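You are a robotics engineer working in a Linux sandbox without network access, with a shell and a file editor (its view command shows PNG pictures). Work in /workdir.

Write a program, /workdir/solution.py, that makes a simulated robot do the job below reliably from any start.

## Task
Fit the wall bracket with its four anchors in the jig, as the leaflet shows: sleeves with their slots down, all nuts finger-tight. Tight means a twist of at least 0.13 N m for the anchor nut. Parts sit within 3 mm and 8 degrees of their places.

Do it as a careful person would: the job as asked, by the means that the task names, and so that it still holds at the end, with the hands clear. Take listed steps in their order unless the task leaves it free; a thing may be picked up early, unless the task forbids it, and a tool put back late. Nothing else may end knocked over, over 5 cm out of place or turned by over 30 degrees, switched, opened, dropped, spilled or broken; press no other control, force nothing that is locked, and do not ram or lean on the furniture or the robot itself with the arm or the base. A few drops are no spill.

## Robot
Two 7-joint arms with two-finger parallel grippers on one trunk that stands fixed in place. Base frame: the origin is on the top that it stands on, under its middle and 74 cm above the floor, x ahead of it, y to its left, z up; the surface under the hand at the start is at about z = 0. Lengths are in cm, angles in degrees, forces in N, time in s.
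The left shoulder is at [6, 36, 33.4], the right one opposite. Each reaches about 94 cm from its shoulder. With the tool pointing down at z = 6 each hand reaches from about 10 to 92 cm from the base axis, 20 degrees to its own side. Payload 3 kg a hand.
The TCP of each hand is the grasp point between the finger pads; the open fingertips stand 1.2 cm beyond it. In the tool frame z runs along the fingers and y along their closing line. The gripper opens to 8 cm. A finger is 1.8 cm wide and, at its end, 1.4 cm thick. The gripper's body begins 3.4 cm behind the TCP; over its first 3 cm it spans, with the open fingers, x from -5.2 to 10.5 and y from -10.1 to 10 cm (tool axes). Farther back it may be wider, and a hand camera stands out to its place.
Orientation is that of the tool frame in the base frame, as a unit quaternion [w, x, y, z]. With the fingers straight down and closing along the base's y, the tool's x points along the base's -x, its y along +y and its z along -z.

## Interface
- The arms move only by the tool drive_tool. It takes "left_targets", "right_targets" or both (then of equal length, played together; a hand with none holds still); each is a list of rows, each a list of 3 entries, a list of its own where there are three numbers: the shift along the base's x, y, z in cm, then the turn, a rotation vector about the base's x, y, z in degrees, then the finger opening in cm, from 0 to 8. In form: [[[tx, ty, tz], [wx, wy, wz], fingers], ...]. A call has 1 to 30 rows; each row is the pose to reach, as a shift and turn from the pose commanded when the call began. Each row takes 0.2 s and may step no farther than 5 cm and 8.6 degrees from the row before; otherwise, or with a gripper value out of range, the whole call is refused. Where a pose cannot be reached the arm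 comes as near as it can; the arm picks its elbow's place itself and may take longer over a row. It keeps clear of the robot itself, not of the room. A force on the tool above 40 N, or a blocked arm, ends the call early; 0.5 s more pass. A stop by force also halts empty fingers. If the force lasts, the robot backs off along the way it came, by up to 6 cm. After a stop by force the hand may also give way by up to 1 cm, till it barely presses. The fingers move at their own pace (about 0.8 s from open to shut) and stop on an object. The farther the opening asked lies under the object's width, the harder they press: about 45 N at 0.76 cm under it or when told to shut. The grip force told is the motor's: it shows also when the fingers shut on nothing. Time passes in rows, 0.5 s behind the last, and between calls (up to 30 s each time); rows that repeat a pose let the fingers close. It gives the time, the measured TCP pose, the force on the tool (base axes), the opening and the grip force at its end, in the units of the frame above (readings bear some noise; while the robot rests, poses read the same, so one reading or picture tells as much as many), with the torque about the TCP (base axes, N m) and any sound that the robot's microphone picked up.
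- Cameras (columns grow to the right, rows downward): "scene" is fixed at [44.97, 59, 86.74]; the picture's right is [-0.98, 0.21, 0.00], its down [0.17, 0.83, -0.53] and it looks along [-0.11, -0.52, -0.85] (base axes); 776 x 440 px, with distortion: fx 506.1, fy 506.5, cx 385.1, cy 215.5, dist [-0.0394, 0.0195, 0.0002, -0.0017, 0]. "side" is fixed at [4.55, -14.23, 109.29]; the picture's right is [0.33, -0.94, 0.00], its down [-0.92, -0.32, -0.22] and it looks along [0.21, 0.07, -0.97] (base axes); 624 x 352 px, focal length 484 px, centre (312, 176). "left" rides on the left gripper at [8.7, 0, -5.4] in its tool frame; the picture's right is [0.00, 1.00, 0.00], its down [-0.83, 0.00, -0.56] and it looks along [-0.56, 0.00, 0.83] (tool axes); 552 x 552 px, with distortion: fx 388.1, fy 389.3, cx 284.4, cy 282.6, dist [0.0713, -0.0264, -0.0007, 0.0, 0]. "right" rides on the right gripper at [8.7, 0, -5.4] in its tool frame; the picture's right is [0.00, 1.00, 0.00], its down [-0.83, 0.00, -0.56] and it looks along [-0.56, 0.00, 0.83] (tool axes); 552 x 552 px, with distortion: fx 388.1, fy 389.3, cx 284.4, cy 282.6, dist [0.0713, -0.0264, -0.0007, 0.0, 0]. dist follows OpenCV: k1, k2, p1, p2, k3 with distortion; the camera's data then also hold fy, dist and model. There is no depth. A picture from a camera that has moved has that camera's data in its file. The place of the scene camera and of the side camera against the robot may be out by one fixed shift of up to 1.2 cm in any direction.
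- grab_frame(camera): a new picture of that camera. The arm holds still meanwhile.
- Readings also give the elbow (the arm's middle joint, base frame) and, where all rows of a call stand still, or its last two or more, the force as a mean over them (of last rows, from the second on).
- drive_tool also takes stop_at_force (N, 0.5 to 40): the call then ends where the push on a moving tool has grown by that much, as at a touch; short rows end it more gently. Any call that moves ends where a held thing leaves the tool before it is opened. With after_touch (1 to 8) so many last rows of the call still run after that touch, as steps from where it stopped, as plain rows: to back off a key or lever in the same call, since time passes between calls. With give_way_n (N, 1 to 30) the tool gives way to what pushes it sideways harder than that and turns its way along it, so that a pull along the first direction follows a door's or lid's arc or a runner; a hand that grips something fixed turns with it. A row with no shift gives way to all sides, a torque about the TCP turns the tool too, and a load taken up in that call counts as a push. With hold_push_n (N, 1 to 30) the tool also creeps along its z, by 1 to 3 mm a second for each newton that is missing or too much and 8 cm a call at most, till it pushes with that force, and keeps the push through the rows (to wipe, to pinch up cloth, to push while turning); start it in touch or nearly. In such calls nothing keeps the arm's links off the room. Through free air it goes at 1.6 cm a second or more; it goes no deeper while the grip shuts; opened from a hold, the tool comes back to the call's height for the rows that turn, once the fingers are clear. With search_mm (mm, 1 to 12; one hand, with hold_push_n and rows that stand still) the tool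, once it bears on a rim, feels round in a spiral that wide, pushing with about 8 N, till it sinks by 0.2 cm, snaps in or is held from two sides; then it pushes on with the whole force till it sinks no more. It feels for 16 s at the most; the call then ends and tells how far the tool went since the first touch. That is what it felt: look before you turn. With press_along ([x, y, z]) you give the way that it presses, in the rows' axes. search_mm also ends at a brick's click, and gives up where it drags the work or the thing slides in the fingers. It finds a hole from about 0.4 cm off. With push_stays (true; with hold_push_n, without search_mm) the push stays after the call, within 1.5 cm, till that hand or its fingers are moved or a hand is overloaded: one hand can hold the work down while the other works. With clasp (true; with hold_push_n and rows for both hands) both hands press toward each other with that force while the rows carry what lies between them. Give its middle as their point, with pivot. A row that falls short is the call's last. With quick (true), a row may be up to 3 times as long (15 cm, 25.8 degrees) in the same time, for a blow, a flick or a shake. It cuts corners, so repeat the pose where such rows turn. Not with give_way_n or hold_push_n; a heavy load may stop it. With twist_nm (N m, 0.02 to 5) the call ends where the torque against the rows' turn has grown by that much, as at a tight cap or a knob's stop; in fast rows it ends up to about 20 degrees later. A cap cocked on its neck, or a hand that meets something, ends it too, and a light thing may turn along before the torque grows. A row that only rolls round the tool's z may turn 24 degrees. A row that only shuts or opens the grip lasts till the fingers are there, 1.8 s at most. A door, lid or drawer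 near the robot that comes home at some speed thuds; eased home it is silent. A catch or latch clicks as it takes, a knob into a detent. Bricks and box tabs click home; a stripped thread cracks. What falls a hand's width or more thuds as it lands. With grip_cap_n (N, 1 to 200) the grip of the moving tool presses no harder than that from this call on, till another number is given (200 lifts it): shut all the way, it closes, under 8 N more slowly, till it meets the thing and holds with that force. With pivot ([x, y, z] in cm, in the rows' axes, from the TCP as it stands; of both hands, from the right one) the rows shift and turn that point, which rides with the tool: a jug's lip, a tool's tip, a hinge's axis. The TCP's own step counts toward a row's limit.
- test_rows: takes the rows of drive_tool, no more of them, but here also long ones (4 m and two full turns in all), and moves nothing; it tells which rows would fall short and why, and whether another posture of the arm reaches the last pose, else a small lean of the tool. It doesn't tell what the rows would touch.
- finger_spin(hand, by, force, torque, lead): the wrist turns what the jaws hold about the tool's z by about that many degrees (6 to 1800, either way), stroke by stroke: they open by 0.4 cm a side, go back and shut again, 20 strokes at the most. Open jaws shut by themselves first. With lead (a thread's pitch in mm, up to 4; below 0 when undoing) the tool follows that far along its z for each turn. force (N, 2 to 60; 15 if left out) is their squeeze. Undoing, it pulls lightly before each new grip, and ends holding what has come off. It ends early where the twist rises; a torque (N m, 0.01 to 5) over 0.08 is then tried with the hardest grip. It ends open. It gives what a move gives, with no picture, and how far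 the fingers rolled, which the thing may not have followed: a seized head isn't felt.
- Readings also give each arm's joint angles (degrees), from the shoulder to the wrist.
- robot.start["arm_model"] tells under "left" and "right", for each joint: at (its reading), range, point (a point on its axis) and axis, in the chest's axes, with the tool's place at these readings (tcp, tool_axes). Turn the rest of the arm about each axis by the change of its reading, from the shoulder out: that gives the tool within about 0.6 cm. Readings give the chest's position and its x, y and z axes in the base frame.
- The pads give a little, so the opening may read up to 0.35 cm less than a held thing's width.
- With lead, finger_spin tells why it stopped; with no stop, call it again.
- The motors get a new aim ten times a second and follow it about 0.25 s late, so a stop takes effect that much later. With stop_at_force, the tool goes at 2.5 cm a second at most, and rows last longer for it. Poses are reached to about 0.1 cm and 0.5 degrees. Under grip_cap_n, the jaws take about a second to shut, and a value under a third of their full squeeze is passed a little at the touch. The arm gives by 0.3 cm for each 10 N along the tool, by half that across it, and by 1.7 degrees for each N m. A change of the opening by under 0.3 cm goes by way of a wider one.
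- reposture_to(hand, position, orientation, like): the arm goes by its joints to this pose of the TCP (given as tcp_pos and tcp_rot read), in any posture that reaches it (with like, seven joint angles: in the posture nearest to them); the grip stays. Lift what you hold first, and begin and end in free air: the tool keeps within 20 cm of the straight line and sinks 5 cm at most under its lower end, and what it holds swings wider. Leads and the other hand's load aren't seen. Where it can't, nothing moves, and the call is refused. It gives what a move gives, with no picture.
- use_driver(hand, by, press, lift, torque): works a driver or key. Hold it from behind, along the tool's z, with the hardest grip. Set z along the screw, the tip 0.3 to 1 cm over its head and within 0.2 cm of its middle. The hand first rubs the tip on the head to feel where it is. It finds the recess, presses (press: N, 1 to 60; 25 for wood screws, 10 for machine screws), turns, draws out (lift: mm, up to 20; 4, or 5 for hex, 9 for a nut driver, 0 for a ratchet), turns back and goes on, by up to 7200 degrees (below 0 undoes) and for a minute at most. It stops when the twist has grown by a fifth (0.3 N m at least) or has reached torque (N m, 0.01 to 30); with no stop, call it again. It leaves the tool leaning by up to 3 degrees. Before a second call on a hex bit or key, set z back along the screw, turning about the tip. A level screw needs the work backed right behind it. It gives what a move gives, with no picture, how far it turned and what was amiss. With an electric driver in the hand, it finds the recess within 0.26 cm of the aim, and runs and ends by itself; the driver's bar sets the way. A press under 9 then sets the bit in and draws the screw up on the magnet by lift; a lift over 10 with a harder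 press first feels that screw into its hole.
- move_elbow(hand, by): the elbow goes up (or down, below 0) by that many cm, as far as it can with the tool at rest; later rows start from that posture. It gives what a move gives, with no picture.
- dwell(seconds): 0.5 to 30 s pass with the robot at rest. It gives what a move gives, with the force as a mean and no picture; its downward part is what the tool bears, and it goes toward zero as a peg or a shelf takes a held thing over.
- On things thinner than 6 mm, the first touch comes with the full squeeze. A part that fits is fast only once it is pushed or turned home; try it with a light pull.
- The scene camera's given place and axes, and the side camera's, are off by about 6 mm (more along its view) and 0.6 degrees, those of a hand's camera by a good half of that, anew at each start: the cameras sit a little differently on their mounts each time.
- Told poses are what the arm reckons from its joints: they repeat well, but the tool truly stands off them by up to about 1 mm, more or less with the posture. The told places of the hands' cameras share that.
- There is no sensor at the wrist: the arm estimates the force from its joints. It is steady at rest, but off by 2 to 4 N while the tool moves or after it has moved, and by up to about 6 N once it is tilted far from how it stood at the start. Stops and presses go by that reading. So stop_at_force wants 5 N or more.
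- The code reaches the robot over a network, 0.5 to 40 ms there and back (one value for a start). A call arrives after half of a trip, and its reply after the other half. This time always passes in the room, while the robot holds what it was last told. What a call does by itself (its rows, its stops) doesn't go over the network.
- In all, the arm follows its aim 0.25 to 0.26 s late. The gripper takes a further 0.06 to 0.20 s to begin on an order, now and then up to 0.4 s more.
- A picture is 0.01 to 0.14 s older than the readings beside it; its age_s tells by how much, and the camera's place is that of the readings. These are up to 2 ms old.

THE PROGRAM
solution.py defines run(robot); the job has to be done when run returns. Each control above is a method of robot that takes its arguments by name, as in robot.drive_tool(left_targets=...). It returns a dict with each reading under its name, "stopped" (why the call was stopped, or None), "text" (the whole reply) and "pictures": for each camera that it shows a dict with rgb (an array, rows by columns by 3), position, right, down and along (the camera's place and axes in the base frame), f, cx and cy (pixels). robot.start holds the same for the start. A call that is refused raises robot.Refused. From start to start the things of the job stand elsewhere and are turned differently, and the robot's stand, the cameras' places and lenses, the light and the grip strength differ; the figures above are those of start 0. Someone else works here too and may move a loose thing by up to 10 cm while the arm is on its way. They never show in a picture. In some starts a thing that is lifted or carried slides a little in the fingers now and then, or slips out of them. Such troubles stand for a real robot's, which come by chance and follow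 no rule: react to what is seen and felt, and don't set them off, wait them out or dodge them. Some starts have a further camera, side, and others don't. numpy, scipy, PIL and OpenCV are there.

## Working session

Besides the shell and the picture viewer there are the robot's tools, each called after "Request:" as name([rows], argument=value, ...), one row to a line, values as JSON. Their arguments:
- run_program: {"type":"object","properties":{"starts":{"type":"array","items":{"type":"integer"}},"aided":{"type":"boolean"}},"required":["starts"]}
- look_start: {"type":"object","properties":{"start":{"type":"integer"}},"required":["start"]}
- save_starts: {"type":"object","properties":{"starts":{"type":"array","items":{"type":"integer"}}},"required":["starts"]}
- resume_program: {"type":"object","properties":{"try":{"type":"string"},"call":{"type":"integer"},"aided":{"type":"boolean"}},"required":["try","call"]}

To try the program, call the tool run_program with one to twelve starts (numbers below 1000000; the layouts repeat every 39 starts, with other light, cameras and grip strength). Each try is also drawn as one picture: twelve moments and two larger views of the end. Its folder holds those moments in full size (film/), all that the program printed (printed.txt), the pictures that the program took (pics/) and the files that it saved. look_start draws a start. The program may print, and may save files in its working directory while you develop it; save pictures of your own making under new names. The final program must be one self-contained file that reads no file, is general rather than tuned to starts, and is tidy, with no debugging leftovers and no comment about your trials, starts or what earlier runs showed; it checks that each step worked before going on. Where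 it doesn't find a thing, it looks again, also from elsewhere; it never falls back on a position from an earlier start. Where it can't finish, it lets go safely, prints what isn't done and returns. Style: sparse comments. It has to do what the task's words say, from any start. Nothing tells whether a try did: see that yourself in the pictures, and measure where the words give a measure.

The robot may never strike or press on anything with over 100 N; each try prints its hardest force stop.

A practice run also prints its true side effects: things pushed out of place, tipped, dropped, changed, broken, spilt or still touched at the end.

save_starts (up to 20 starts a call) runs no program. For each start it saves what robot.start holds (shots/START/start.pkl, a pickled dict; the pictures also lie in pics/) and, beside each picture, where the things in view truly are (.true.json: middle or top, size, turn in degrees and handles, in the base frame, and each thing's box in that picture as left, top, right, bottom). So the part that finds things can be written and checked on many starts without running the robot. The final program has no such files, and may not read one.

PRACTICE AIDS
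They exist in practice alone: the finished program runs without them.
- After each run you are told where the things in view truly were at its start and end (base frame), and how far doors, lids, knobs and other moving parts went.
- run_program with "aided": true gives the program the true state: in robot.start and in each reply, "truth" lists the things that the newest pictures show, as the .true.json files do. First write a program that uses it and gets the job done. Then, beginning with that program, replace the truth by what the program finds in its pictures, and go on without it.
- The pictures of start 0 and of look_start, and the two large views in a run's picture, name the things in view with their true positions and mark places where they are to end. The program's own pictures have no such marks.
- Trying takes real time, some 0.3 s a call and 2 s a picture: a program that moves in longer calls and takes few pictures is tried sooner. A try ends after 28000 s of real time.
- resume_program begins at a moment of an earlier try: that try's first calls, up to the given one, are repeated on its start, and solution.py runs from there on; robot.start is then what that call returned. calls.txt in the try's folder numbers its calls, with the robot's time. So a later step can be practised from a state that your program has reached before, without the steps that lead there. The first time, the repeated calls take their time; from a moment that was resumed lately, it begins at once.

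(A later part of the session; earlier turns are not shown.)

```bash
cd /workdir/dev; cat p6.py
```

```text
def recognise(tracers, part):
    """A loose part, fitted anew near the place where it was seen before."""
    angles = {'nut': (0, -15, 15, 30), 'bracket': (0, -3, 3)}.get(part.kind, (0,)) if part.tilt < 8 else (0, -4, 4)
    guess = seek(tracers, spun(part, angles), 1.0, close=True)[0]
    seen = refine(tracers, guess, *((0.1, 2.0) if part.tilt > 8 else (0.03, 0.3)))
    seen.score = min(seen.score, seek(tracers[-1:], [seen], 0.1)[0].score + 0.15)
    return seen


def in_fingers(view, held, wide=False):
    """A held part's pose in the tool frame, fitted anew; a wide search allows for a bolt whose head has sagged far."""
    tracers, model = [Tracer(view)] + [Tracer(view, golden=True)] * (held.kind == 'bolt'), EDGES[held.kind]
    pivot = held.pos + held.axis * ((PAD - held.pos) @ held.axis if held.kind in RODS else GRIP_AT[held.kind])

    def moved(x):
        swing = turn([x[3], x[4], 0], 1)
        return Part(held.kind, pivot + x[:3] + swing @ (held.pos - pivot), swing @ held.rot @ rz(x[5]))

    def place(x, _):
        part = moved(x).carried(view.tcp, view.rot)
        return part.rot, part.pos

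    def rating(x, shifts=np.zeros((1, 3))):
        features = (head_edges, tip_edges) if held.kind == 'bolt' else (model,)
        return np.mean([support(tracers, feature, place, x, shifts @ view.rot.T) for feature in features], 0)

    rod, tried = held.kind in RODS, []
    offsets = lattice((0.3 + 0.4 * rod * abs(held.axis[0]), 0.06), (0.06 * (not wide), 0.06), (1.0, 0.08))
    slant, sagging = np.degrees(np.arctan2(held.axis[0], held.axis[2])), -np.sign(np.cross(EY, held.middle - pivot) @ view.rot[2])
    pitches = sagging * np.arange(0, 71, 2) if wide else np.arange(-15, 16, 1.5)
    for pitch, spin in itertools.product(pitches, range(-30, 30, 10) if held.kind == 'bolt' else (0,)):
        shifts = offsets @ turn(EY, rod * (slant + pitch)).T
        doubt = (0.05 * norm(offsets * [3, 3, 1]) + 0.004 * abs(pitch)) / (4 if wide else 1)
        scores = rating([0, 0, 0, 0, pitch, spin], shifts) - doubt
        tried.append((scores.max(), [*shifts[scores.argmax()], 0, pitch, spin]))
    start, spin = np.array(max(tried)[1]), {'bolt': 15, 'bracket': 0.5, 'nut': 2}.get(held.kind, 0.01)
    x = fit(tracers, model, place, start * wide, [0.1, 0.04, 0.3, 0.5, 3, spin], (3, 2.5, 2), start)
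    part = moved(x)
    part.score = rating(x)[0]
    note('  in fingers', held.kind, x, round(part.score, 2), 'grid', np.array(max(tried)[1]), round(max(tried)[0], 2))
    return part


def shows_brass(tracers, sleeve):
    """Whether the bare bolt shows where the sleeve's flank should be."""
    tones = []
    for tracer in tracers:
        flank = 0.8 * around(24, heading(tracer.view.pos - sleeve.pos) - 15)[:3, None] + np.outer(np.linspace(1.5, 5.3, 12), UP)
        pixels = tracer.view.project(flank + sleeve.pos)
        tones += list(tints(tracer.sample(tracer.smooth, pixels))[0][tracer.sample(tracer.free, pixels, cv2.INTER_NEAREST) > 0])
    return len(tones) < 12 or np.median(tones) > 0.04


def is_covered(tracers, bolts):
    """Whether the black bracket shows in place of any of the bolts' ends."""
    ends = np.array([bolt.top + 0.3 * around(6) for bolt in bolts])
    return np.mean([black(tracer.sample(tracer.smooth, tracer.view.project(ends))) for tracer in tracers], (0, 2)).max() > 0.5


def tip_at(tracers, stud, reach=0.5):
    """The bolt whose threaded end shows near that of the given one."""
    return refine(tracers, seek(tracers, [stud], reach, tip_edges, close=True)[0], 0.02, 0.1, tip_edges)


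def perched(tracers, seat):
    """The washer that fits best as one that leans from the plate on the end of this seat's bolt, or lies on that end."""
    tracers = tracers + [Tracer(tracer.view, golden=True) for tracer in tracers]
    guesses = [Part.centred('washer', seat.pos + R @ [0.4, 0, 1.03], R @ turn(EY, 47)) for R in map(rz, range(0, 360, 12))]
    guesses.append(Part('washer', at_height(seat.pos, TIP)))
    return max((refine(tracers, guess, 0.05, 4) for guess in seek(tracers, guesses, 0.48)[:4]), key=lambda part: part.score)


class Job:
    """The work, step by step."""

    def __init__(self, robot):
        readings = dict(robot.start)
        self.arms = left, right = [Arm(robot, hand, readings) for hand in HANDS]
        left.other, right.other = right, left
        self.site = Site()
        self.planner = Planner(self.site, self.arms)
        self.arm, self.way_out, self.surveys, self.tightened = left, [], 0, {}
        self.setbacks = (Trouble, robot.Refused, ValueError, cv2.error)

    # Getting about

    def swing(self, goal):
        """Goes over the goal by the joints, which keeps the elbow up; tells whether it did."""
        ends = self.planner.swing(self.arm, goal)
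        if ends and norm(ends[0][1] - self.arm.pose()[0]) > 1.2:
            self.arm.move(ends[0][1])
        return bool(ends) and self.arm.reposture(*ends[1])

    def swing_near(self, q):
        return self.swing(q) or self.swing(q + (self.arm.hub(q) - q) / 4)

    def cross(self, q, p, R):
        arm = self.arm
        change = np.abs(q - arm.joints())
        if (change[:6].max() > 25 or change[6] > 70) and not self.swing_near(q) and change[:6].max() > 40 and self.swing(arm.hub(q)):
            self.swing_near(q)
        if not arm.is_at(p, R):
            poses = self.planner.flight(arm, q)
            if poses is None:
                raise Unreached('there was no clear way')
            arm.follow(poses + [(p, R)], rest=1)

    def draw_back(self):
        """Takes the hand a little toward the middle of its own reach, and raises the elbow."""
        arm = self.arm
        p, R = arm.pose()
        shift = 6 * unit(at_height(arm.base + 35 * EX - p, 0))
        if hand_room(self.site.cloud(), (p + shift)[None], R[None], arm.opening)[0] > 0:
            arm.drive([(shift * k / 2, np.zeros(3)) for k in (1, 2)])
        arm.raise_elbow()

    def travel(self, q, p, R):
        """Goes high over the work to the pose p, R, which has the posture q."""
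        self.way_out = []
        try:
            self.cross(q, p, R)
        except Unreached:
            self.draw_back()
            self.cross(q, p, R)

    def fly_to(self, p, R):
        """Travels to a pose in free air, if the arm can take it."""
        q, cost = self.planner.rate(self.arm, p[None], R[None], self.arm.opening, self.site.cloud())
        if np.isfinite(cost[0]):
            self.travel(q[0], p, R)
        return np.isfinite(cost[0])

    def withdraw(self):
        """Back up to the travelling height, the way the hand came, or else edging away from the robot."""
        arm = self.arm
        p, R = arm.pose()
        way = [point for point in self.way_out if point[2] > p[2] + 0.05] or [p]
        top = self.site.height(R, arm.opening, arm.held)
        way += [at_height(way[-1], top)] if way[-1][2] < top - 0.1 else []
        for _ in range(4):
            try:
                arm.follow([(point, R) for point in way], step=3.0, rest=1)
                break
            except Unreached:
                p = arm.pose()[0]
                nearest = min((arm.base, arm.other.base, TRUNK), key=lambda base: norm((p - base)[:2]))
                away = unit(at_height(p - nearest if norm((p - arm.base)[:2]) < 70 else p - nearest + 3 * (arm.base - p), 0))
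                way = [at_height(p + 3 * away, top)]
        self.way_out = []

    def go_to_rest(self):
        arm, q = self.arm, self.arm.rest()
        p, R = (value[0] for value in arm.kin.forward(q)[:2])
        if self.surveys:
            self.travel(q, p, R)
        elif not arm.is_at(p, R) and not arm.reposture(q):
            raise Trouble('an arm could not go to its rest')

    def fold_to(self, q):
        arm = self.arm
        if not (arm.reposture(q) or arm.reposture((arm.rest() + PARKED) / 2) and arm.reposture(q)):
            raise Trouble('an arm found no way to or from its parking place')

    def park(self):
        if not self.arm.parked:
            self.go_to_rest()
            self.fold_to(PARKED)
            self.arm.parked = True

    def use(self, arm):
        """Brings this arm out, and the other one out of its way."""
        if arm is not self.arm:
            self.park()
            self.arm = arm
        if arm.parked:
            self.fold_to(arm.rest())
            arm.parked = False

    # Looking

    def view_from(self, p, R):
        q, solved = self.arm.kin.solve(p[None], R[None], self.arm.seeds(p[None], R[None]), 30)
        return [self.arm.look()] if solved[0] and self.arm.reposture(q[0], p, R) else []

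    def view_down(self, camera, pitch=34.3):
        return self.view_from(camera - tool(0, pitch) @ CAMERA_AT, tool(0, pitch))

    def prepare(self):
        """Finds the jig, and measures each hand camera's mount by it."""
        for self.arm in self.arms:
            self.arm.move(at_height(self.arm.pose()[0], 38))
        self.use(self.arms[0])
        for camera in ((38, 4, 48), (30, -8, 46), (30, 20, 46), (44, -16, 48), (44, 26, 48)):
            found = [find_jig(view) for view in self.view_down(np.array(camera, float))]
            if found and found[0][1] > 0.4:
                break
        else:
            raise Trouble('the jig was not found')
        for arm in self.arms:
            self.use(arm)
            self.measure_mount(found[0][0] if arm is self.arms[0] else self.arms[0].jig)
        self.site.jig = np.mean([arm.jig for arm in self.arms], 0)

    def measure_mount(self, jig):
        arm, views = self.arm, []
        bearing = heading(jig[:3] - arm.kin.base)
        for offset in (0, 25):
            for yaw, pitch, z, back in ((-90, 0, 19, 0), (-20, 0, 19, 0), (50, 0, 19, 0), (110, 0, 19, 0), (170, 0, 19, 0),
                                        (90, 30, 24, 6), (0, 35, 18, 6), (0, -15, 18, -12)):
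                yaw = bearing + arm.side * (yaw - offset)
                views += self.view_from(at_height(jig, z) + back * rz(yaw) @ EX, tool(yaw, pitch))
            arm.jig, score = calibrate(views, jig) if len(views) > 4 else (jig, 0)
            note('mount', arm.hand, arm.jig, arm.mount.offset, score, len(views))
            if score > 0.55:
                return
        raise Trouble('the jig was not seen clearly')

    def survey(self, known=()):
        """Looks the whole table over for the parts besides the known ones, from other places each time."""
        site, views = self.site, []
        shift = np.array([(0, 0), (-3, 6), (3, -6), (-5, -3)][self.surveys % 4])
        for arm in (self.arm, self.arm.other):
            self.use(arm)
            self.go_to_rest()
            ys = [y for y in site.jig[1] + shift[1] + np.arange(-48, 49, 16) if (y > 0) == (arm.side > 0)][::arm.side]
            taken = []
            for x, pitch, row in ((41, 27, ys[::-1]), (24, 34.3, ys)):
                for y in row:
                    taken += self.view_down(np.array([x + shift[0], y, 40.0]), pitch)
            if taken and not self.surveys:
                balance(taken)
            views += taken
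        self.surveys += 1
        bases = [(arm.base, 8.0) for arm in self.arms] + [(TRUNK, 6.0)]
        found = Survey(views, [-4, site.jig[1] - 63], [66, site.jig[1] + 63], site.jig, bases, site.fitted.get(('bracket', 0)))
        wanted = {kind: len(site.vacant(kind)) - sum(part.kind == kind for part in known) for kind in KINDS}
        found.find_parts([*site.fitted.values(), *known], wanted)
        site.boards.update(found.boards)
        site.leaflet = site.leaflet if found.leaflet is None else found.leaflet
        site.loose = found.parts[len(site.fitted):]
        for part in [part for part in site.loose if part.kind in RODS and part.tilt > 6]:
            found.relocate(part, self.views_around(part.middle))
            note('  relocated', part, found.parts[-1])
            site.loose = found.parts[len(site.fitted):]
        note('survey', site.leaflet, site.boards, *site.loose)

    def seated(self, tracers, kind, corner, allowance=0.0):
        """The part as it shows in its place in the jig, or None."""
        seat = self.site.seat(kind, corner, self.arm.jig)
        tracers = [tracer for tracer in tracers if tracer.shows(seat.top)]
        if not tracers or (kind == 'sleeve' and shows_brass(tracers, seat)):
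            return None
        guesses = spun(seat, range(0, 60, 10) if kind == 'nut' else (-2, 0, 2) if kind == 'bracket' else (0,))
        guesses += [guess.carried(rise * UP, np.eye(3)) for guess in guesses for rise in (0.5, 1.0) if kind == 'nut']
        model = washer_outline if kind == 'washer' else None
        guess = max(seek(tracers, guesses, 0.25, model), key=lambda guess: guess.score - 0.2 * guess.pos[2])
        part = refine(tracers, guess, 0.1, 0.5, model)
        note('  seated?', kind, corner, part.middle - seat.middle, round(part.score, 2), round(part.tilt, 1), round(wrap(part.yaw - seat.yaw, 60), 1))
        off = norm((part.middle - seat.middle) * [1, 1, kind != 'nut'])
        return part if part.score > LEAST_SEATED[kind] - allowance and off < 0.4 + 4 * allowance else None

    def watch_tips(self, tracers):
        """Notes how the bolts stand."""
        for corner in range(4):
            socket = placed(CORNERS, self.arm.jig)[corner] + UP * (DECK + self.arm.jig[2])
            watching = [tracer for tracer in tracers if tracer.shows(socket + UP * LENGTH['bolt'])]
            if ('bolt', corner) in self.site.fitted and watching:
                stud = tip_at(watching, Part('bolt', socket + self.site.lean[corner]))
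                note('  tip', corner, stud.top - socket, round(stud.score, 2))
                if stud.score > 0.45:
                    self.site.lean[corner] = at_height(stud.top - socket, 0)

    def views_of(self, point, yaws=(0, 80, -80)):
        """Tracers of ever more views of a point with the empty hand."""
        for yaw in heading(point[:3] - self.arm.kin.base) + np.array(yaws):
            if self.fly_to(at_height(point, 21) + 5 * rz(yaw) @ EX, tool(yaw, 12)):
                yield Tracer(self.arm.look())

    def views_around(self, point):
        """Tracers of up to three close views, by the arm that is out or else by the other."""
        tracers = []
        for arm in (self.arm, self.arm.other):
            if len(tracers) < 2 and norm((point - arm.base)[:2]) < 78:
                self.use(arm)
                with suppress(Unreached):
                    tracers.extend(itertools.islice(self.views_of(point, (0, 80, -80, 140, -140, 40, -40)), 3 - len(tracers)))
        return tracers

    def confirm(self, kind, corner):
        """The part as it shows in its place, from where the hand is or else from more sides."""
        tracers = []
        for tracer in itertools.chain([Tracer(self.arm.look())], self.views_of(self.site.jig)):
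            tracers.append(tracer)
            self.watch_tips(tracers)
            part = self.seated(tracers, kind, corner)
            if part:
                self.site.fit(part, corner)
< truncated lines 300-368 >
        try:
            part = self.approach(grip)
            if part is None:
                return False
            arm = self.arm
            if grip.style.pinch:
                arm.descend(arm.pose()[0][2] - 0.6, 0.08, 6)
                arm.move(arm.pose()[0] + 0.02 * UP)
            if not -0.3 < arm.shut() - grip.width < 0.35:
                raise Trouble(f'the fingers did not get hold of a {part.kind}')
        except Unreached:
            self.planner.barred.append(grip)
            self.withdraw()
            return False
        except Trouble:
            self.planner.failed.append(grip)
            raise
        p, R = arm.pose()
        held = grip.gripped(part, p, R)
        between = held.middle if grip.width > 5 else held.pos + held.axis * GRIP_AT[part.kind]
        centring = between * [part.kind in (*RODS, 'washer') and not (part.lying or grip.style.shift), 1, 0]
        arm.held, arm.width = Part(part.kind, held.pos - centring, grip.held.rot), arm.read('finger_gap')
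        self.site.loose.remove(grip.part)
        self.withdraw()
        return True

    def check_load(self):
        """Measures how the part lies in the fingers."""
        view = self.arm.look()
        held = in_fingers(view, self.arm.held)
        if held.kind == 'bolt' and held.score < 0.36:
            swung = in_fingers(view, self.arm.held, wide=True)
            held = swung if swung.score > max(0.38, held.score + 0.08) else held
        if held.score > 0.3:
            self.arm.held = held
        return view

    def release(self):
        self.arm.let_go(self.arm.width + 0.8)
        self.withdraw()

    def set_aside(self):
        """Sets what is held down on a free piece of the table."""
        arm = self.arm
        self.check_load()
        anyhow = self.planner.placings(arm, arm.held, {0: 0, 25: 1}, arm.pose()[0], None, True)
        found = self.planner.deposit(arm, arm.held, arm.pose()[0]) or next(anyhow, [None])[0]
        if found is None:
            raise Trouble(f'there is no room to set a {arm.held.kind} down')
        p, R, q = found
        note('set aside', arm.held.kind, p, 'pitch', round(np.degrees(np.arcsin(R[2, 0]))))
        self.travel(q, at_height(p, self.site.height(R, arm.opening, arm.held)), R)
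        arm.move(p + 1.8 * UP, R)
        arm.follow([(point, R) for point in steps(p + 1.8 * UP, p - 0.4 * UP, [p[2]])], stop_at_force=6)
        self.site.loose.append(at_rest(arm.held.carried(*arm.pose())))
        self.release()

    def line_up(self, corner):
        """Brings the held part over its place; gives the tool's pose for letting go."""
        arm, kind = self.arm, self.arm.held.kind
        for looks in range(4):
            found = self.planner.insertion(arm, arm.held, corner)
            if found is None:
                raise Trouble(f'a {kind} cannot be brought to its place as it is held')
            p, R, q = found
            if looks and norm(rotvec(R @ arm.pose()[1].T)) < 25:
                return p, R
            aside = 3.0 if R[2, 0] > 0.2 and kind != 'bolt' else 0.0
            self.travel(q, at_height(p - aside * unit(at_height(R[:, 0], 0)), self.site.height(R, arm.opening, arm.held)), R)
            view = self.check_load()
            self.watch_tips([Tracer(view, solid(arm.held.carried(view.tcp, view.rot)))])
        raise Trouble(f'a {kind} keeps shifting in the fingers')

    def lower(self, corner, aside):
        """Lowers the held part into its place, with the aim shifted aside; tells whether it went in."""
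        arm, kind = self.arm, self.arm.held.kind
        p, R = self.line_up(corner)
        p = p + rz(heading(R[:, 1]) - 90) @ at_height(aside, 0)
        entry = p + UP * ((SOCKET_TOP if kind == 'bolt' else TIP) + arm.jig[2] - (p + R @ arm.held.pos)[2])
        arm.move(at_height(p, arm.pose()[0][2]), R)
        arm.settle(entry + 0.45 * UP, R, arm.held.pos)
        here, R = arm.pose()
        beyond = {'bolt': 0.7, 'bracket': 0.5, 'nut': 0.3}.get(kind, 0.0)
        free = arm.follow([(point, R) for point in steps(here, at_height(here, p[2] - beyond), [entry[2], p[2], p[2] - beyond])], stop_at_force=7)
        short = arm.pose()[0][2] - p[2]
        note('  lowered', kind, corner, 'short', round(short, 2), 'off', (arm.pose()[0] - p)[:2])
        if free and beyond > 0.4 and short < 0.15 - beyond:
            return False
        return short < {'sleeve': entry[2] - p[2] - 2.5, 'washer': 0.15}.get(kind, 0.33)

    def install(self, corner):
        """Puts the held part in its place."""
        arm, kind = self.arm, self.arm.held.kind
        for aside in AIMS:
            if self.lower(corner, aside) and (kind != 'nut' or self.start_nut()):
                break
            self.withdraw()
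        else:
            raise Trouble(f'a {kind} did not go into its place')
        checkpoint(self, kind, corner)
        self.site.fitted[kind, corner] = self.site.seat(kind, corner)
        if kind == 'nut':
            self.run_down(at_height(arm.held.carried(*arm.pose()).pos, TIP + arm.jig[2] - 0.2))
        self.release()
        self.confirm(kind, corner)

    # Nuts

    def start_nut(self):
        """Turns the held nut on the bolt's end; tells whether the thread took it."""
        arm = self.arm
        p, angle = arm.pose()[0], min(290, arm.roll_left(arm.joints(), -1) - 15)
        arm.roll(-angle, arm.held.carried(*arm.pose()).pos, -LEAD * angle / 360 * UP)
        note('  started', angle, 'sank', round(p[2] - arm.pose()[0][2], 3), 'of', round(LEAD * angle / 360, 3))
        return p[2] - arm.pose()[0][2] > 0.5 * LEAD * angle / 360

    def squeeze_nut(self, force):
        gap = self.arm.shut(force)
        if not 1.7 < gap < 2.3:
            raise Trouble('a nut is no longer on its bolt')
        return gap

    def run_down(self, foot):
        """Spins the nut whose foot is at this place down, with so light a grip that the fingers ride over it in the end."""
        arm, lowest_start, force = self.arm, SEAT['nut'] + self.arm.jig[2] + 0.1, SPIN_GRIP
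        for _ in range(16):
            arm.let_go(NUT_GAP)
            p, back = arm.pose()[0], np.clip((arm.roll_left(arm.joints(), 1) - 15) // 60 * 60, 0, 300)
            arm.roll(back, p, at_height(foot, max(foot[2], lowest_start) + NUT_HOLD) - p)
            gap = self.squeeze_nut(force)
            if gap > PRIED:
                arm.let_go(NUT_GAP)
                arm.roll(-30, arm.pose()[0])
                gap = self.squeeze_nut(force)
            # The stroke ends with the fingers on the corners of a nut that stands still.
            angle = np.clip((arm.roll_left(arm.joints(), -1) - 45) // 60 * 60 + 30, 30, 270)
            sink = LEAD * angle / 360 * UP
            followed = arm.roll(-angle, arm.pose()[0], -sink) and arm.read('finger_gap') < max(PRIED, gap + 0.05)
            note('  stroke', back, angle, followed, foot, arm.read('finger_gap'), arm.read('grasp_force'), arm.read('ft_force'))
            if followed and foot[2] > lowest_start - 0.45:
                foot = foot - sink
            elif foot[2] < lowest_start + 0.4:
                return
            else:
                force = TIGHTENING_GRIPS[0]
        raise Trouble('a nut does not come down')

    def tighten(self, corner, force):
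        """Turns a nut on until its corners pry the fingers apart against this squeeze."""
        checkpoint(self, 'tighten', corner, force)
        for near in (False, True):
            nut = self.site.fitted['nut', corner]
            arm, q, p, R = self.planner.nut_grip(nut)
            self.use(arm)
            arm.opening = NUT_GAP
            self.travel(q, at_height(p, self.site.height(R, NUT_GAP)), R)
            if not near:
                self.confirm('nut', corner)
        arm.settle(p + 1.3 * UP, R)
        if not arm.descend(p[2], 0.3) and arm.pose()[0][2] > p[2] + 0.3:
            raise Trouble('the fingers met something on the way to a nut')
        gaps = [self.squeeze_nut(force)]
        for k in range(8):
            arm.roll(-12, arm.pose()[0], step=4)
            gaps.append(arm.read('finger_gap'))
            note('  tight', corner, force, k, arm.read('finger_gap'), arm.read('grasp_force'), arm.read('wrist_torque'))
            if gaps[-1] > max(PRIED, min(gaps) + 0.06):
                self.tightened[corner] = force
                break
        else:
            self.run_down(nut.pos)
        arm.let_go(NUT_GAP)
        self.withdraw()

    # The order of the work

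    def move_away(self, parts, limit=LAST_RESORT):
        """Moves one of the parts to a free place; tells whether the hand could get at any."""
        grip = self.planner.best_grip(parts, lambda grip: self.planner.deposit(grip.arm, grip.held, grip.p, grip.part), limit=limit)
        if grip and self.pick(grip):
            self.set_aside()
        return grip is not None

    def blockers(self, part, movable):
        """Those of the movable parts that keep the hand from a part."""
        grip = self.planner.best_grip([part], scenery=[other for other in self.site.parts() if other not in movable])
        if grip is None:
            return []
        path = samples(grip.route)
        turns = np.tile(grip.R, (len(path), 1, 1))
        return [other for other in movable if other is not part and hand_room(solid(other), path, turns, grip.gap).min() <= 0]

    def free(self, parts, bolts=False, depth=2):
        """Moves one of the parts, or else something that keeps the hand from them; standing bolts stay unless bolts is set."""
        if self.move_away(parts):
            return True
        movable = [part for part in self.site.loose if bolts or part.kind != 'bolt' or part.lying]
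        for part in parts if depth else ():
            self.planner.shunned.append(part.middle)
            if self.free(self.blockers(part, movable), bolts, depth - 1):
                return True
            self.planner.shunned.pop()
        return False

    def open_up(self, parts):
        """Counts a fitted part as loose again that shuts one of the parts in; tells whether there is any."""
        site = self.site
        for part in (part for part in parts if part.pos[2] < SEAT['bracket']):
            blockers = self.blockers(part, site.parts())
            stack = [place for place, other in site.fitted.items() if other in blockers]
            for _ in range(2):
                stack += [upper for lower in stack for upper in site.covers(*lower)]
            if stack and all(kind != 'nut' for kind, _ in stack):
                site.loose.append(site.fitted.pop(next(place for place in stack if not site.covers(*place))))
                return True
        return False

    def in_the_way(self):
        """The loose parts that the growing assembly would shut in."""
        site, out = self.site, []
        for part in site.loose:
            if (part.kind != 'bolt' or part.lying or site.on_jig(part)) and not getattr(part, 'cleared', False):
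                near = norm(part.middle[:2] - site.jig[:2]) < 24
                limit = LAST_RESORT if part.kind in ('bolt', 'washer') else 2.2
                if site.on_jig(part) or (near and not self.planner.best_grip([part], scenery=site.assembly(part.kind), limit=limit)):
                    out.append(part)
                else:
                    part.cleared = True
        return out

    def advance(self, kind):
        """One more part of the kind goes into the jig, or something is moved to that end."""
        site, planner = self.site, self.planner
        corner, blocking = site.vacant(kind)[0], self.in_the_way()
        if self.free(blocking):
            return
        parts = [part for part in site.loose if part.kind == kind]
        if not parts:
            raise Trouble(f'a {kind} was not found')
        lost = [part for part in blocking if site.on_jig(part) or not planner.best_grip([part], scenery=site.assembly(part.kind))]
        if self.free(lost, bolts=True) or self.move_away(lost, np.inf) or self.open_up(lost):
            return
        if any(site.on_jig(part) for part in blocking):
            raise Trouble('no hand can get at a part that lies on the jig')
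        for part in blocking:
            part.cleared = True
        grip = planner.best_grip(parts, lambda grip: planner.insertion(grip.arm, grip.held, corner, grip.part), exact=True)
        if grip is None:
            if not (self.free(parts, bolts=True) or self.move_away(parts, np.inf)):
                planner.barred.clear()
                raise Trouble(f'no hand can get at a {kind}')
        elif self.pick(grip):
            self.install(corner)

    def empty_hand(self):
        arm = self.arm
        if arm.held is None and arm.opening < 0.5:
            arm.fingers(max(arm.read('finger_gap'), arm.width) + 1.0)
        if self.surveys:
            self.withdraw()
        if arm.held is not None:
            self.set_aside()

    def recover(self):
        """Gets the hand out and empty, and takes stock."""
        self.empty_hand()
        self.survey(self.inspect() if self.site.fitted else ())

    def next_step(self):
        """Does the next piece of the work; tells whether there was any."""
        if self.site.due():
            self.advance(self.site.due())
            return True
        for force, corner in itertools.product(TIGHTENING_GRIPS, CROSSWISE):
            if self.tightened.get(corner, 0) < force:
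                self.tighten(corner, force)
                return True
        self.inspect()
        return len(self.tightened) < 4

    def assemble(self, step=None):
        troubles, step = 0, step or self.survey
        for _ in range(140):
            try:
                if step() is False:
                    return
                step = self.next_step
            except self.setbacks as trouble:
                troubles, step = troubles + 1, self.recover
                if troubles > 20:
                    raise
                print('Trying again:', trouble)
        raise Trouble('the work makes no headway')

    def undone(self):
        missing = [f'{len(self.site.vacant(kind))} x {kind} not fitted' for kind in KINDS if self.site.vacant(kind)]
        slack = sum(self.tightened.get(corner, 0) < TIGHTENING_GRIPS[-1] for corner in range(4))
        askew = not missing and norm(self.site.lean.mean(0)) > 0.3
        return missing + [f'{slack} x nut not tightened'] * (slack > 0) + ['the bracket stands askew'] * bool(askew)

    def put_down(self):
        """Lowers whatever is still held straight down until it rests, and lets go."""
        if self.arm.held is not None:
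            self.arm.descend(0.0, 0.4, 6)
            self.release()

    def leave(self):
        """Empties the hand and takes it clear of the work."""
        for step in (self.empty_hand, self.put_down, self.park):
            try:
                step()
            except self.setbacks as trouble:
                print('While clearing the hands:', trouble)
```

```bash
cd /workdir/dev; cat run_s.py; cat t_all.py; cat p7.py tail.py; sed -n 296,372p p6.py
```

```text
CHANCE = dict(bolt=.55, sleeve=.55, bracket=.15, washer=.3, nut=.7)
def run(robot):
    global grip_styles, scattered_styles
    rng = np.random.default_rng(int(robot.start['pictures']['left']['rgb'].sum()))
    job = _S['job'] = Job(Spy(robot)); site = job.site; dropped = set(); last = {}; fails = [0]
    plain = grip_styles
    def styles(part, floor):
        S = plain(part, floor)
        return [] if forced(part) else S
    def forced(part):
        return last.get('force') and part.kind == last['kind'] and floorbound(part) and not site.on_jig(part) and all(norm(part.middle[:2] - p.middle[:2]) > 1 for p in last['before'])
    def floorbound(part): return part.tilt > 80 and part.middle[2] < 1.1 if part.kind in RODS else part.tilt < 10 and part.pos[2] < .3 and part.kind != 'bracket'
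    scatter = scattered_styles
    def scatter2(part, floor):
        S = scatter(part, floor)
        return [s._replace(cost=LAST_RESORT + 1 + 8 * rng.uniform() + (8 - min(8, abs(s.roll))) + 3 * (s.width > 5)) for s in S] if forced(part) else S
    scattered_styles = scatter2
    pick, install, survey, recover = job.pick, job.install, job.survey, job.recover
    def pick2(grip):
        last['grip'] = grip; note('  style', ' '.join('%s %.2f' % kv for kv in grip.style._asdict().items() if kv[0] != 'yaws'), 'way', grip.route[2] - grip.route[1])
        ok = False
        try: ok = pick(grip); return ok
        finally:
            if grip.cost > LAST_RESORT: note('SCATTER', grip.part.kind, ok, 'forced' if forced(grip.part) else 'NEEDED')
            if ok and grip.cost > LAST_RESORT: last['force'] = 0
    advance = job.advance
    def advance2(kind):
        parts = [part for part in site.loose if forced(part)]
        if parts and job.move_away(parts, np.inf): return
        last['force'] = 0; advance(kind)
    job.advance = advance2
    def install2(corner):
        arm = job.arm; kind = arm.held.kind
        if (kind, corner) not in dropped and rng.uniform() < CHANCE[kind]:
            p, R = arm.pose(); route = last['grip'].route
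            if rng.uniform() < .55:
                path = samples(route, .5); k = rng.integers(3, len(path)); how = 'lift'
                arm.follow([(x, R) for x in path[:k - 1:-2]] + [(path[k], R)], rest=1)
                job.way_out = route[1:]
            else:
                p1, R1, q = job.planner.insertion(arm, arm.held, corner); how = 'travel'
                p1 = at_height(p1, site.height(R1, arm.opening, arm.held)); job.travel(q, p1, R1)
                d = at_height(p - p1, 0); x = p1 + unit(d) * min(norm(d), rng.uniform(0, 16))
                if np.isfinite(job.planner.rate(arm, x[None], R1[None], 3, site.cloud())[1][0]): arm.move(x, R1, rest=1)
            dropped.add((kind, corner)); note('DROP', kind, corner, how, arm.held.carried(*arm.pose()))
            arm.let_go(arm.width + 1); arm.drive([(np.zeros(3), np.zeros(3))] * 5); fails[0] = 0; last['kind'] = kind
            last['force'] = rng.uniform() < .7; last['before'] = list(site.loose); job.planner.failed.clear()
            raise Trouble('let go')
        dropped.add((kind, corner)); install(corner); fails[0] = 0
        if kind == 'nut' and len(site.vacant('nut')) < 3: raise KeyError('enough')
    def recover2():
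        fails[0] += 1
        if fails[0] > 2: last['force'] = 0
        if fails[0] > 5: raise KeyError('stuck')
        n = len(_S['pics']); recover(); seen = {}
        for pic in _S['pics'][n:]:
            for t in pic['truth'] or []:
                if t['name'].split()[-1] == last.get('kind'): seen[tuple(np.round(t['centre'], 0))] = t
        for t in seen.values():
            near = min(site.parts(), key=lambda p: norm(p.middle - t['centre']) + 2 * (p.kind != last['kind']))
            if near not in site.fitted.values() and (t['tilt'] > 3 or last['kind'] not in RODS and abs(t['centre'][2] - 2.12) > .1) or norm(near.middle - t['centre']) > .4:
                note('LANDED', last['kind'], t['centre'], 'y', t['yaw'], 't', t['tilt'], 'found', near, 'off %.2f' % norm(near.middle - t['centre']))
    job.pick, job.install, job.recover = pick2, install2, recover2
    try:
        job.prepare(); job.assemble()
    except KeyError as e: print('END', e, len(site.fitted))
    except Exception:
        note(traceback.format_exc()); _print(traceback.format_exc()[-300:])
    checkpoint(job, 'end')
from cs import *
C=load(sys.argv[1]); ims=[]
for i in map(int,sys.argv[2:]):
    c=C[i]; t0=time.time(); S,fitted,close=case(c)
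    w={k:(1 if k=='bracket' else 4)-sum(p.kind==k for p in fitted) for k in KINDS}
    if not os.environ.get('RINGS'): w['nut']=w['washer']=0
    S.find_parts(fitted,w); far={}
    for part in [p for p in S.parts[len(fitted):] if p.kind in RODS and p.tilt>6]:
        mine=[Tracer(v) for v in close if norm(v.tcp[:2]-part.middle[:2])<8]
        if mine:
            S.relocate(part,mine); far[S.parts[-1]]=part
    o=[]
    def err(p):
        d,t=nearest(c,p); return d,(p.tilt-t['tilt'] if t else 0)
    for p in S.parts[len(fitted):]:
        d,dt=err(p)
        if p in far or d>.35 and d<90 or abs(dt)>4 and p.kind not in RINGS: o.append('%s%s d%.2f dt%.0f'%('!! ' if d>.45 or abs(dt)>6 else '',p,d,dt)+(' (far d%.2f dt%.0f s%.2f)'%(*err(far[p]),far[p].score) if p in far else ''))
    if w["nut"]==0 and sum(p.kind=="bolt" for p in S.parts)<4: o.append("MISSING")
    print(i,c['run'][-3:],'%.0fs'%(time.time()-t0),{k:n for k,n in w.items() if n} or '',*o,flush=True)


def run(robot):
    job = Job(robot)
    try:
        job.prepare()
        job.assemble()
    except Exception as error:
        print('Giving up:', error)
    job.leave()
    print('Not done: ' + '; '.join(job.undone()) if job.undone() else 'The bracket is fitted and its nuts are tight.')


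import pickle, time, traceback, os
np.set_printoptions(precision=2, suppress=True, linewidth=250)
_log = open('log.txt', 'w'); _t0 = time.time(); _S = {'pics': [], 'calls': 0, 'clock': 0}
def note(*a): _log.write(' '.join(map(str, a)) + '\n'); _log.flush()
_print = print
def print(*a): note('PRINT', *a); 'let go' in str(a) or _print(*a)
Part.__repr__ = lambda s: '<%s %s y%.0f t%.0f s%.2f>' % (s.kind, s.middle, s.yaw, s.tilt, s.score)
def remarks(r):
    x = [l[:150] for l in r['text'].split('\n') if not l.startswith(('left_', 'right_', 'chest', 'clock', 'left joints', 'right joints', 'taken'))]
    return '#%d %.0fs %s' % (_S['calls'], time.time() - _t0, x or '')
class Spy:
    def __init__(s, robot): s.robot = robot; s.start = robot.start; s.Refused = robot.Refused
    def __getattr__(s, name):
        def call(**kw):
            _S['calls'] += 1
            try: r = getattr(s.robot, name)(**kw)
            except s.robot.Refused as e: note('  REFUSED', name, e); raise
            _S['clock'] = r.get('clock', _S['clock'])
            if name == 'grab_frame':
                job = _S['job']; arm = job.arm; pic = {k: v for k, v in r['pictures'][kw['camera']].items() if k != 'rgb'}
                _S['pics'].append(dict(call=_S['calls'], pic=pic, hand=kw['camera'], tcp=np.array(r.get(arm.hand + '_tcp_pos', arm.pose()[0])), gap=arm.read('finger_gap'), truth=r.get('truth'), held=arm.held and (arm.held.kind, arm.held.pos, arm.held.rot), by=[f.name for f in traceback.extract_stack()[-8:-3]]))
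                if r.get('truth') and job.site.jig is not None:
                    T = [t for t in r['truth'] if 'block' not in t['name'] and 'jig' not in t['name'] and (norm(np.array(t['centre'][:2]) - arm.pose()[0][:2]) < 4.5 or 'bracket' in t['name'] and t['centre'][2] > 9) and 'survey' not in _S['pics'][-1]['by']]
                    if T: note('    TRUTH', *['%s %s y%d t%d' % (t['name'].split()[-1], t['centre'], t['yaw'], t['tilt']) for t in T])
            return r
        return call
def dump(job):
    P = lambda p: (p.kind, p.pos, p.rot, p.score)
    site = job.site
    return dict(jig=site.jig, leaflet=site.leaflet, boards=dict(site.boards), loose=[P(p) for p in site.loose], fitted={k: P(p) for k, p in site.fitted.items()}, lean=site.lean.copy(),
                arms=[dict(offset=a.mount.offset, gain=a.mount.gain, jig=a.jig, held=a.held and P(a.held), width=a.width, cap=a.cap, opening=a.opening, parked=a.parked) for a in job.arms],
                arm=job.arms.index(job.arm), surveys=job.surveys, readings={k: v for k, v in job.arm.readings.items() if k not in ('pictures', 'truth')}, calls=_S['calls'], clock=_S['clock'], way_out=job.way_out, tightened=dict(job.tightened))
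def restore(job, d):
    site = job.site; site.jig, site.leaflet, site.lean = d['jig'], d['leaflet'], d['lean']; site.boards.update(d['boards'])
    site.loose = [Part(*p) for p in d['loose']]; site.fitted = {k: Part(*p) for k, p in d['fitted'].items()}
    for a, e in zip(job.arms, d['arms']):
        a.mount.offset, a.mount.gain, a.jig, a.held, a.width, a.opening, a.parked = e['offset'], e['gain'], e['jig'], e['held'] and Part(*e['held']), e['width'], e['opening'], e['parked']
    for a, e in zip(job.arms, d['arms']): a.cap = e.get('cap', 200)
    job.tightened = d.get('tightened', {})
    job.arm, job.surveys, job.way_out = job.arms[d['arm']], d['surveys'], d['way_out']
def checkpoint(job, *tag):
    _S.setdefault('states', []).append((tag, dump(job))); note('CHECKPOINT', len(_S['states']) - 1, *tag, 'call', _S['calls'], 'clock', _S['clock'])
    save()
def save(): pickle.dump({k: v for k, v in _S.items() if k != 'job'}, open('record.pkl', 'wb'))
_advance = Job.advance
def _adv(self, kind):
    checkpoint(self, 'advance', kind); t = time.process_time(); _advance(self, kind); note('cpu', round(time.process_time() - t, 1))
Job.advance = _adv
            self.watch_tips(tracers)
            part = self.seated(tracers, kind, corner)
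            if part:
                self.site.fit(part, corner)
                return
        raise Trouble(f'a {kind} is not in its place')

    def inspect(self):
        """Finds out anew what is in the jig, as far as it shows; gives the washers that hang on a bolt's end."""
        site, tracers = self.site, list(self.views_of(self.site.jig))
        if not tracers:
            raise Trouble('the jig cannot be looked at')
        self.watch_tips(tracers)
        covered = site.due() == 'bracket' and is_covered(tracers, [site.seat('bolt', corner) for corner in range(4)])
        for kind in ['bracket'] if covered else KINDS[KINDS.index(site.due() or 'nut')::-1]:
            for corner in (corner for corner in site.corners(kind) if not site.covers(kind, corner)):
                part = self.seated(tracers, kind, corner, 0.05 if site.fitted.pop((kind, corner), None) else 0)
                if part:
                    site.fit(part, corner)
                elif kind == 'nut':
                    self.tightened.pop(corner, None)
        hanging = [perched(tracers, site.seat('washer', corner, self.arm.jig)) for corner in site.vacant('washer') if site.due() == 'washer']
        note('  hanging?', *hanging)
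        return [part for part in hanging if part.score > 0.36]

    # Handling

    def approach(self, grip):
        """Brings the open fingers round the part; gives the part as seen, or None if it has to be planned for anew."""
        arm, part, R = grip.arm, grip.part, grip.R
        self.use(arm)
        arm.opening = grip.gap
        self.travel(grip.q, grip.route[-1], R)
        if not arm.can_follow([(point, R) for point in grip.route[-2::-1]]):
            raise Unreached(f'a {part.kind} is out of reach')
        if abs(arm.read('finger_gap') - grip.gap) > 0.2:
            arm.fingers(grip.gap)
        tracers, route = [], grip.route
        for near in (False, True):
            if near:
                self.way_out, above = route[1:], hover(route)
                arm.follow([(point, R) for point in route[-2:1:-1] if point[2] > above[2]] + [(above, R)], rest=1)
            tracers.append(Tracer(arm.look()))
            seen = recognise(tracers, part)
            note('  seen', seen, seen.middle - grip.part.middle)
            awkward = part.kind in RINGS and part.tilt > 20 or self.site.on_jig(part) or grip.cost > LAST_RESORT
            if seen.score < least_score(part) - (0.13 if awkward else 0.05):
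                if near or grip.cost < LAST_RESORT:
                    raise Trouble(f'a {part.kind} is no longer where it was')
                tracers.clear()
                continue
            swing = rz(wrap(seen.yaw - grip.part.yaw, 60) if part.lying or part.kind in ('bracket', 'nut') else 0)
            reverse = part.kind == 'sleeve' and slot_side(tracers, seen) < -0.25 * len(tracers)
            if reverse and not part.lying:
                raise Trouble('a sleeve stands upside down')
            if reverse or norm(seen.middle - grip.part.middle) > 0.6 or norm(rotvec(swing)) > 10:
                self.site.loose[self.site.loose.index(grip.part)] = flipped(seen) if reverse else seen
                self.withdraw()
                return None
            part, R = seen, swing @ grip.R
            route = grip.route + at_height(seen.middle + swing @ (grip.p - grip.part.middle) - grip.p, 0)
        self.way_out = route[1:]
        if not grip.style.skew and hand_room(self.site.cloud(grip.part), route[:1], R[None], grip.gap)[0] < 0.15:
            arm.fingers(grip.width + NARROW)
        arm.follow([(point, R) for point in (hover(route), route[1])], step=1.0, stop_at_force=10)
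        arm.follow([(point, R) for point in steps(route[1], route[0], [route[0][2]])], rest=1, stop_at_force=10)
        if arm.pose()[0][2] > route[0][2] + 0.2:
            raise Trouble(f'the fingers met something on the way to a {part.kind}')
        return part

    def pick(self, grip):
        """Takes a part and lifts it; tells whether it was where the plan had it."""
        note('pick', grip.arm.hand, grip.part, 'yaw', round(heading(grip.R[:, 1]) - 90), 'pitch', round(np.degrees(np.arcsin(grip.R[2, 0]))), 'cost', round(grip.cost, 2), grip.q)
        try:
            part = self.approach(grip)
            if part is None:
                return False
```

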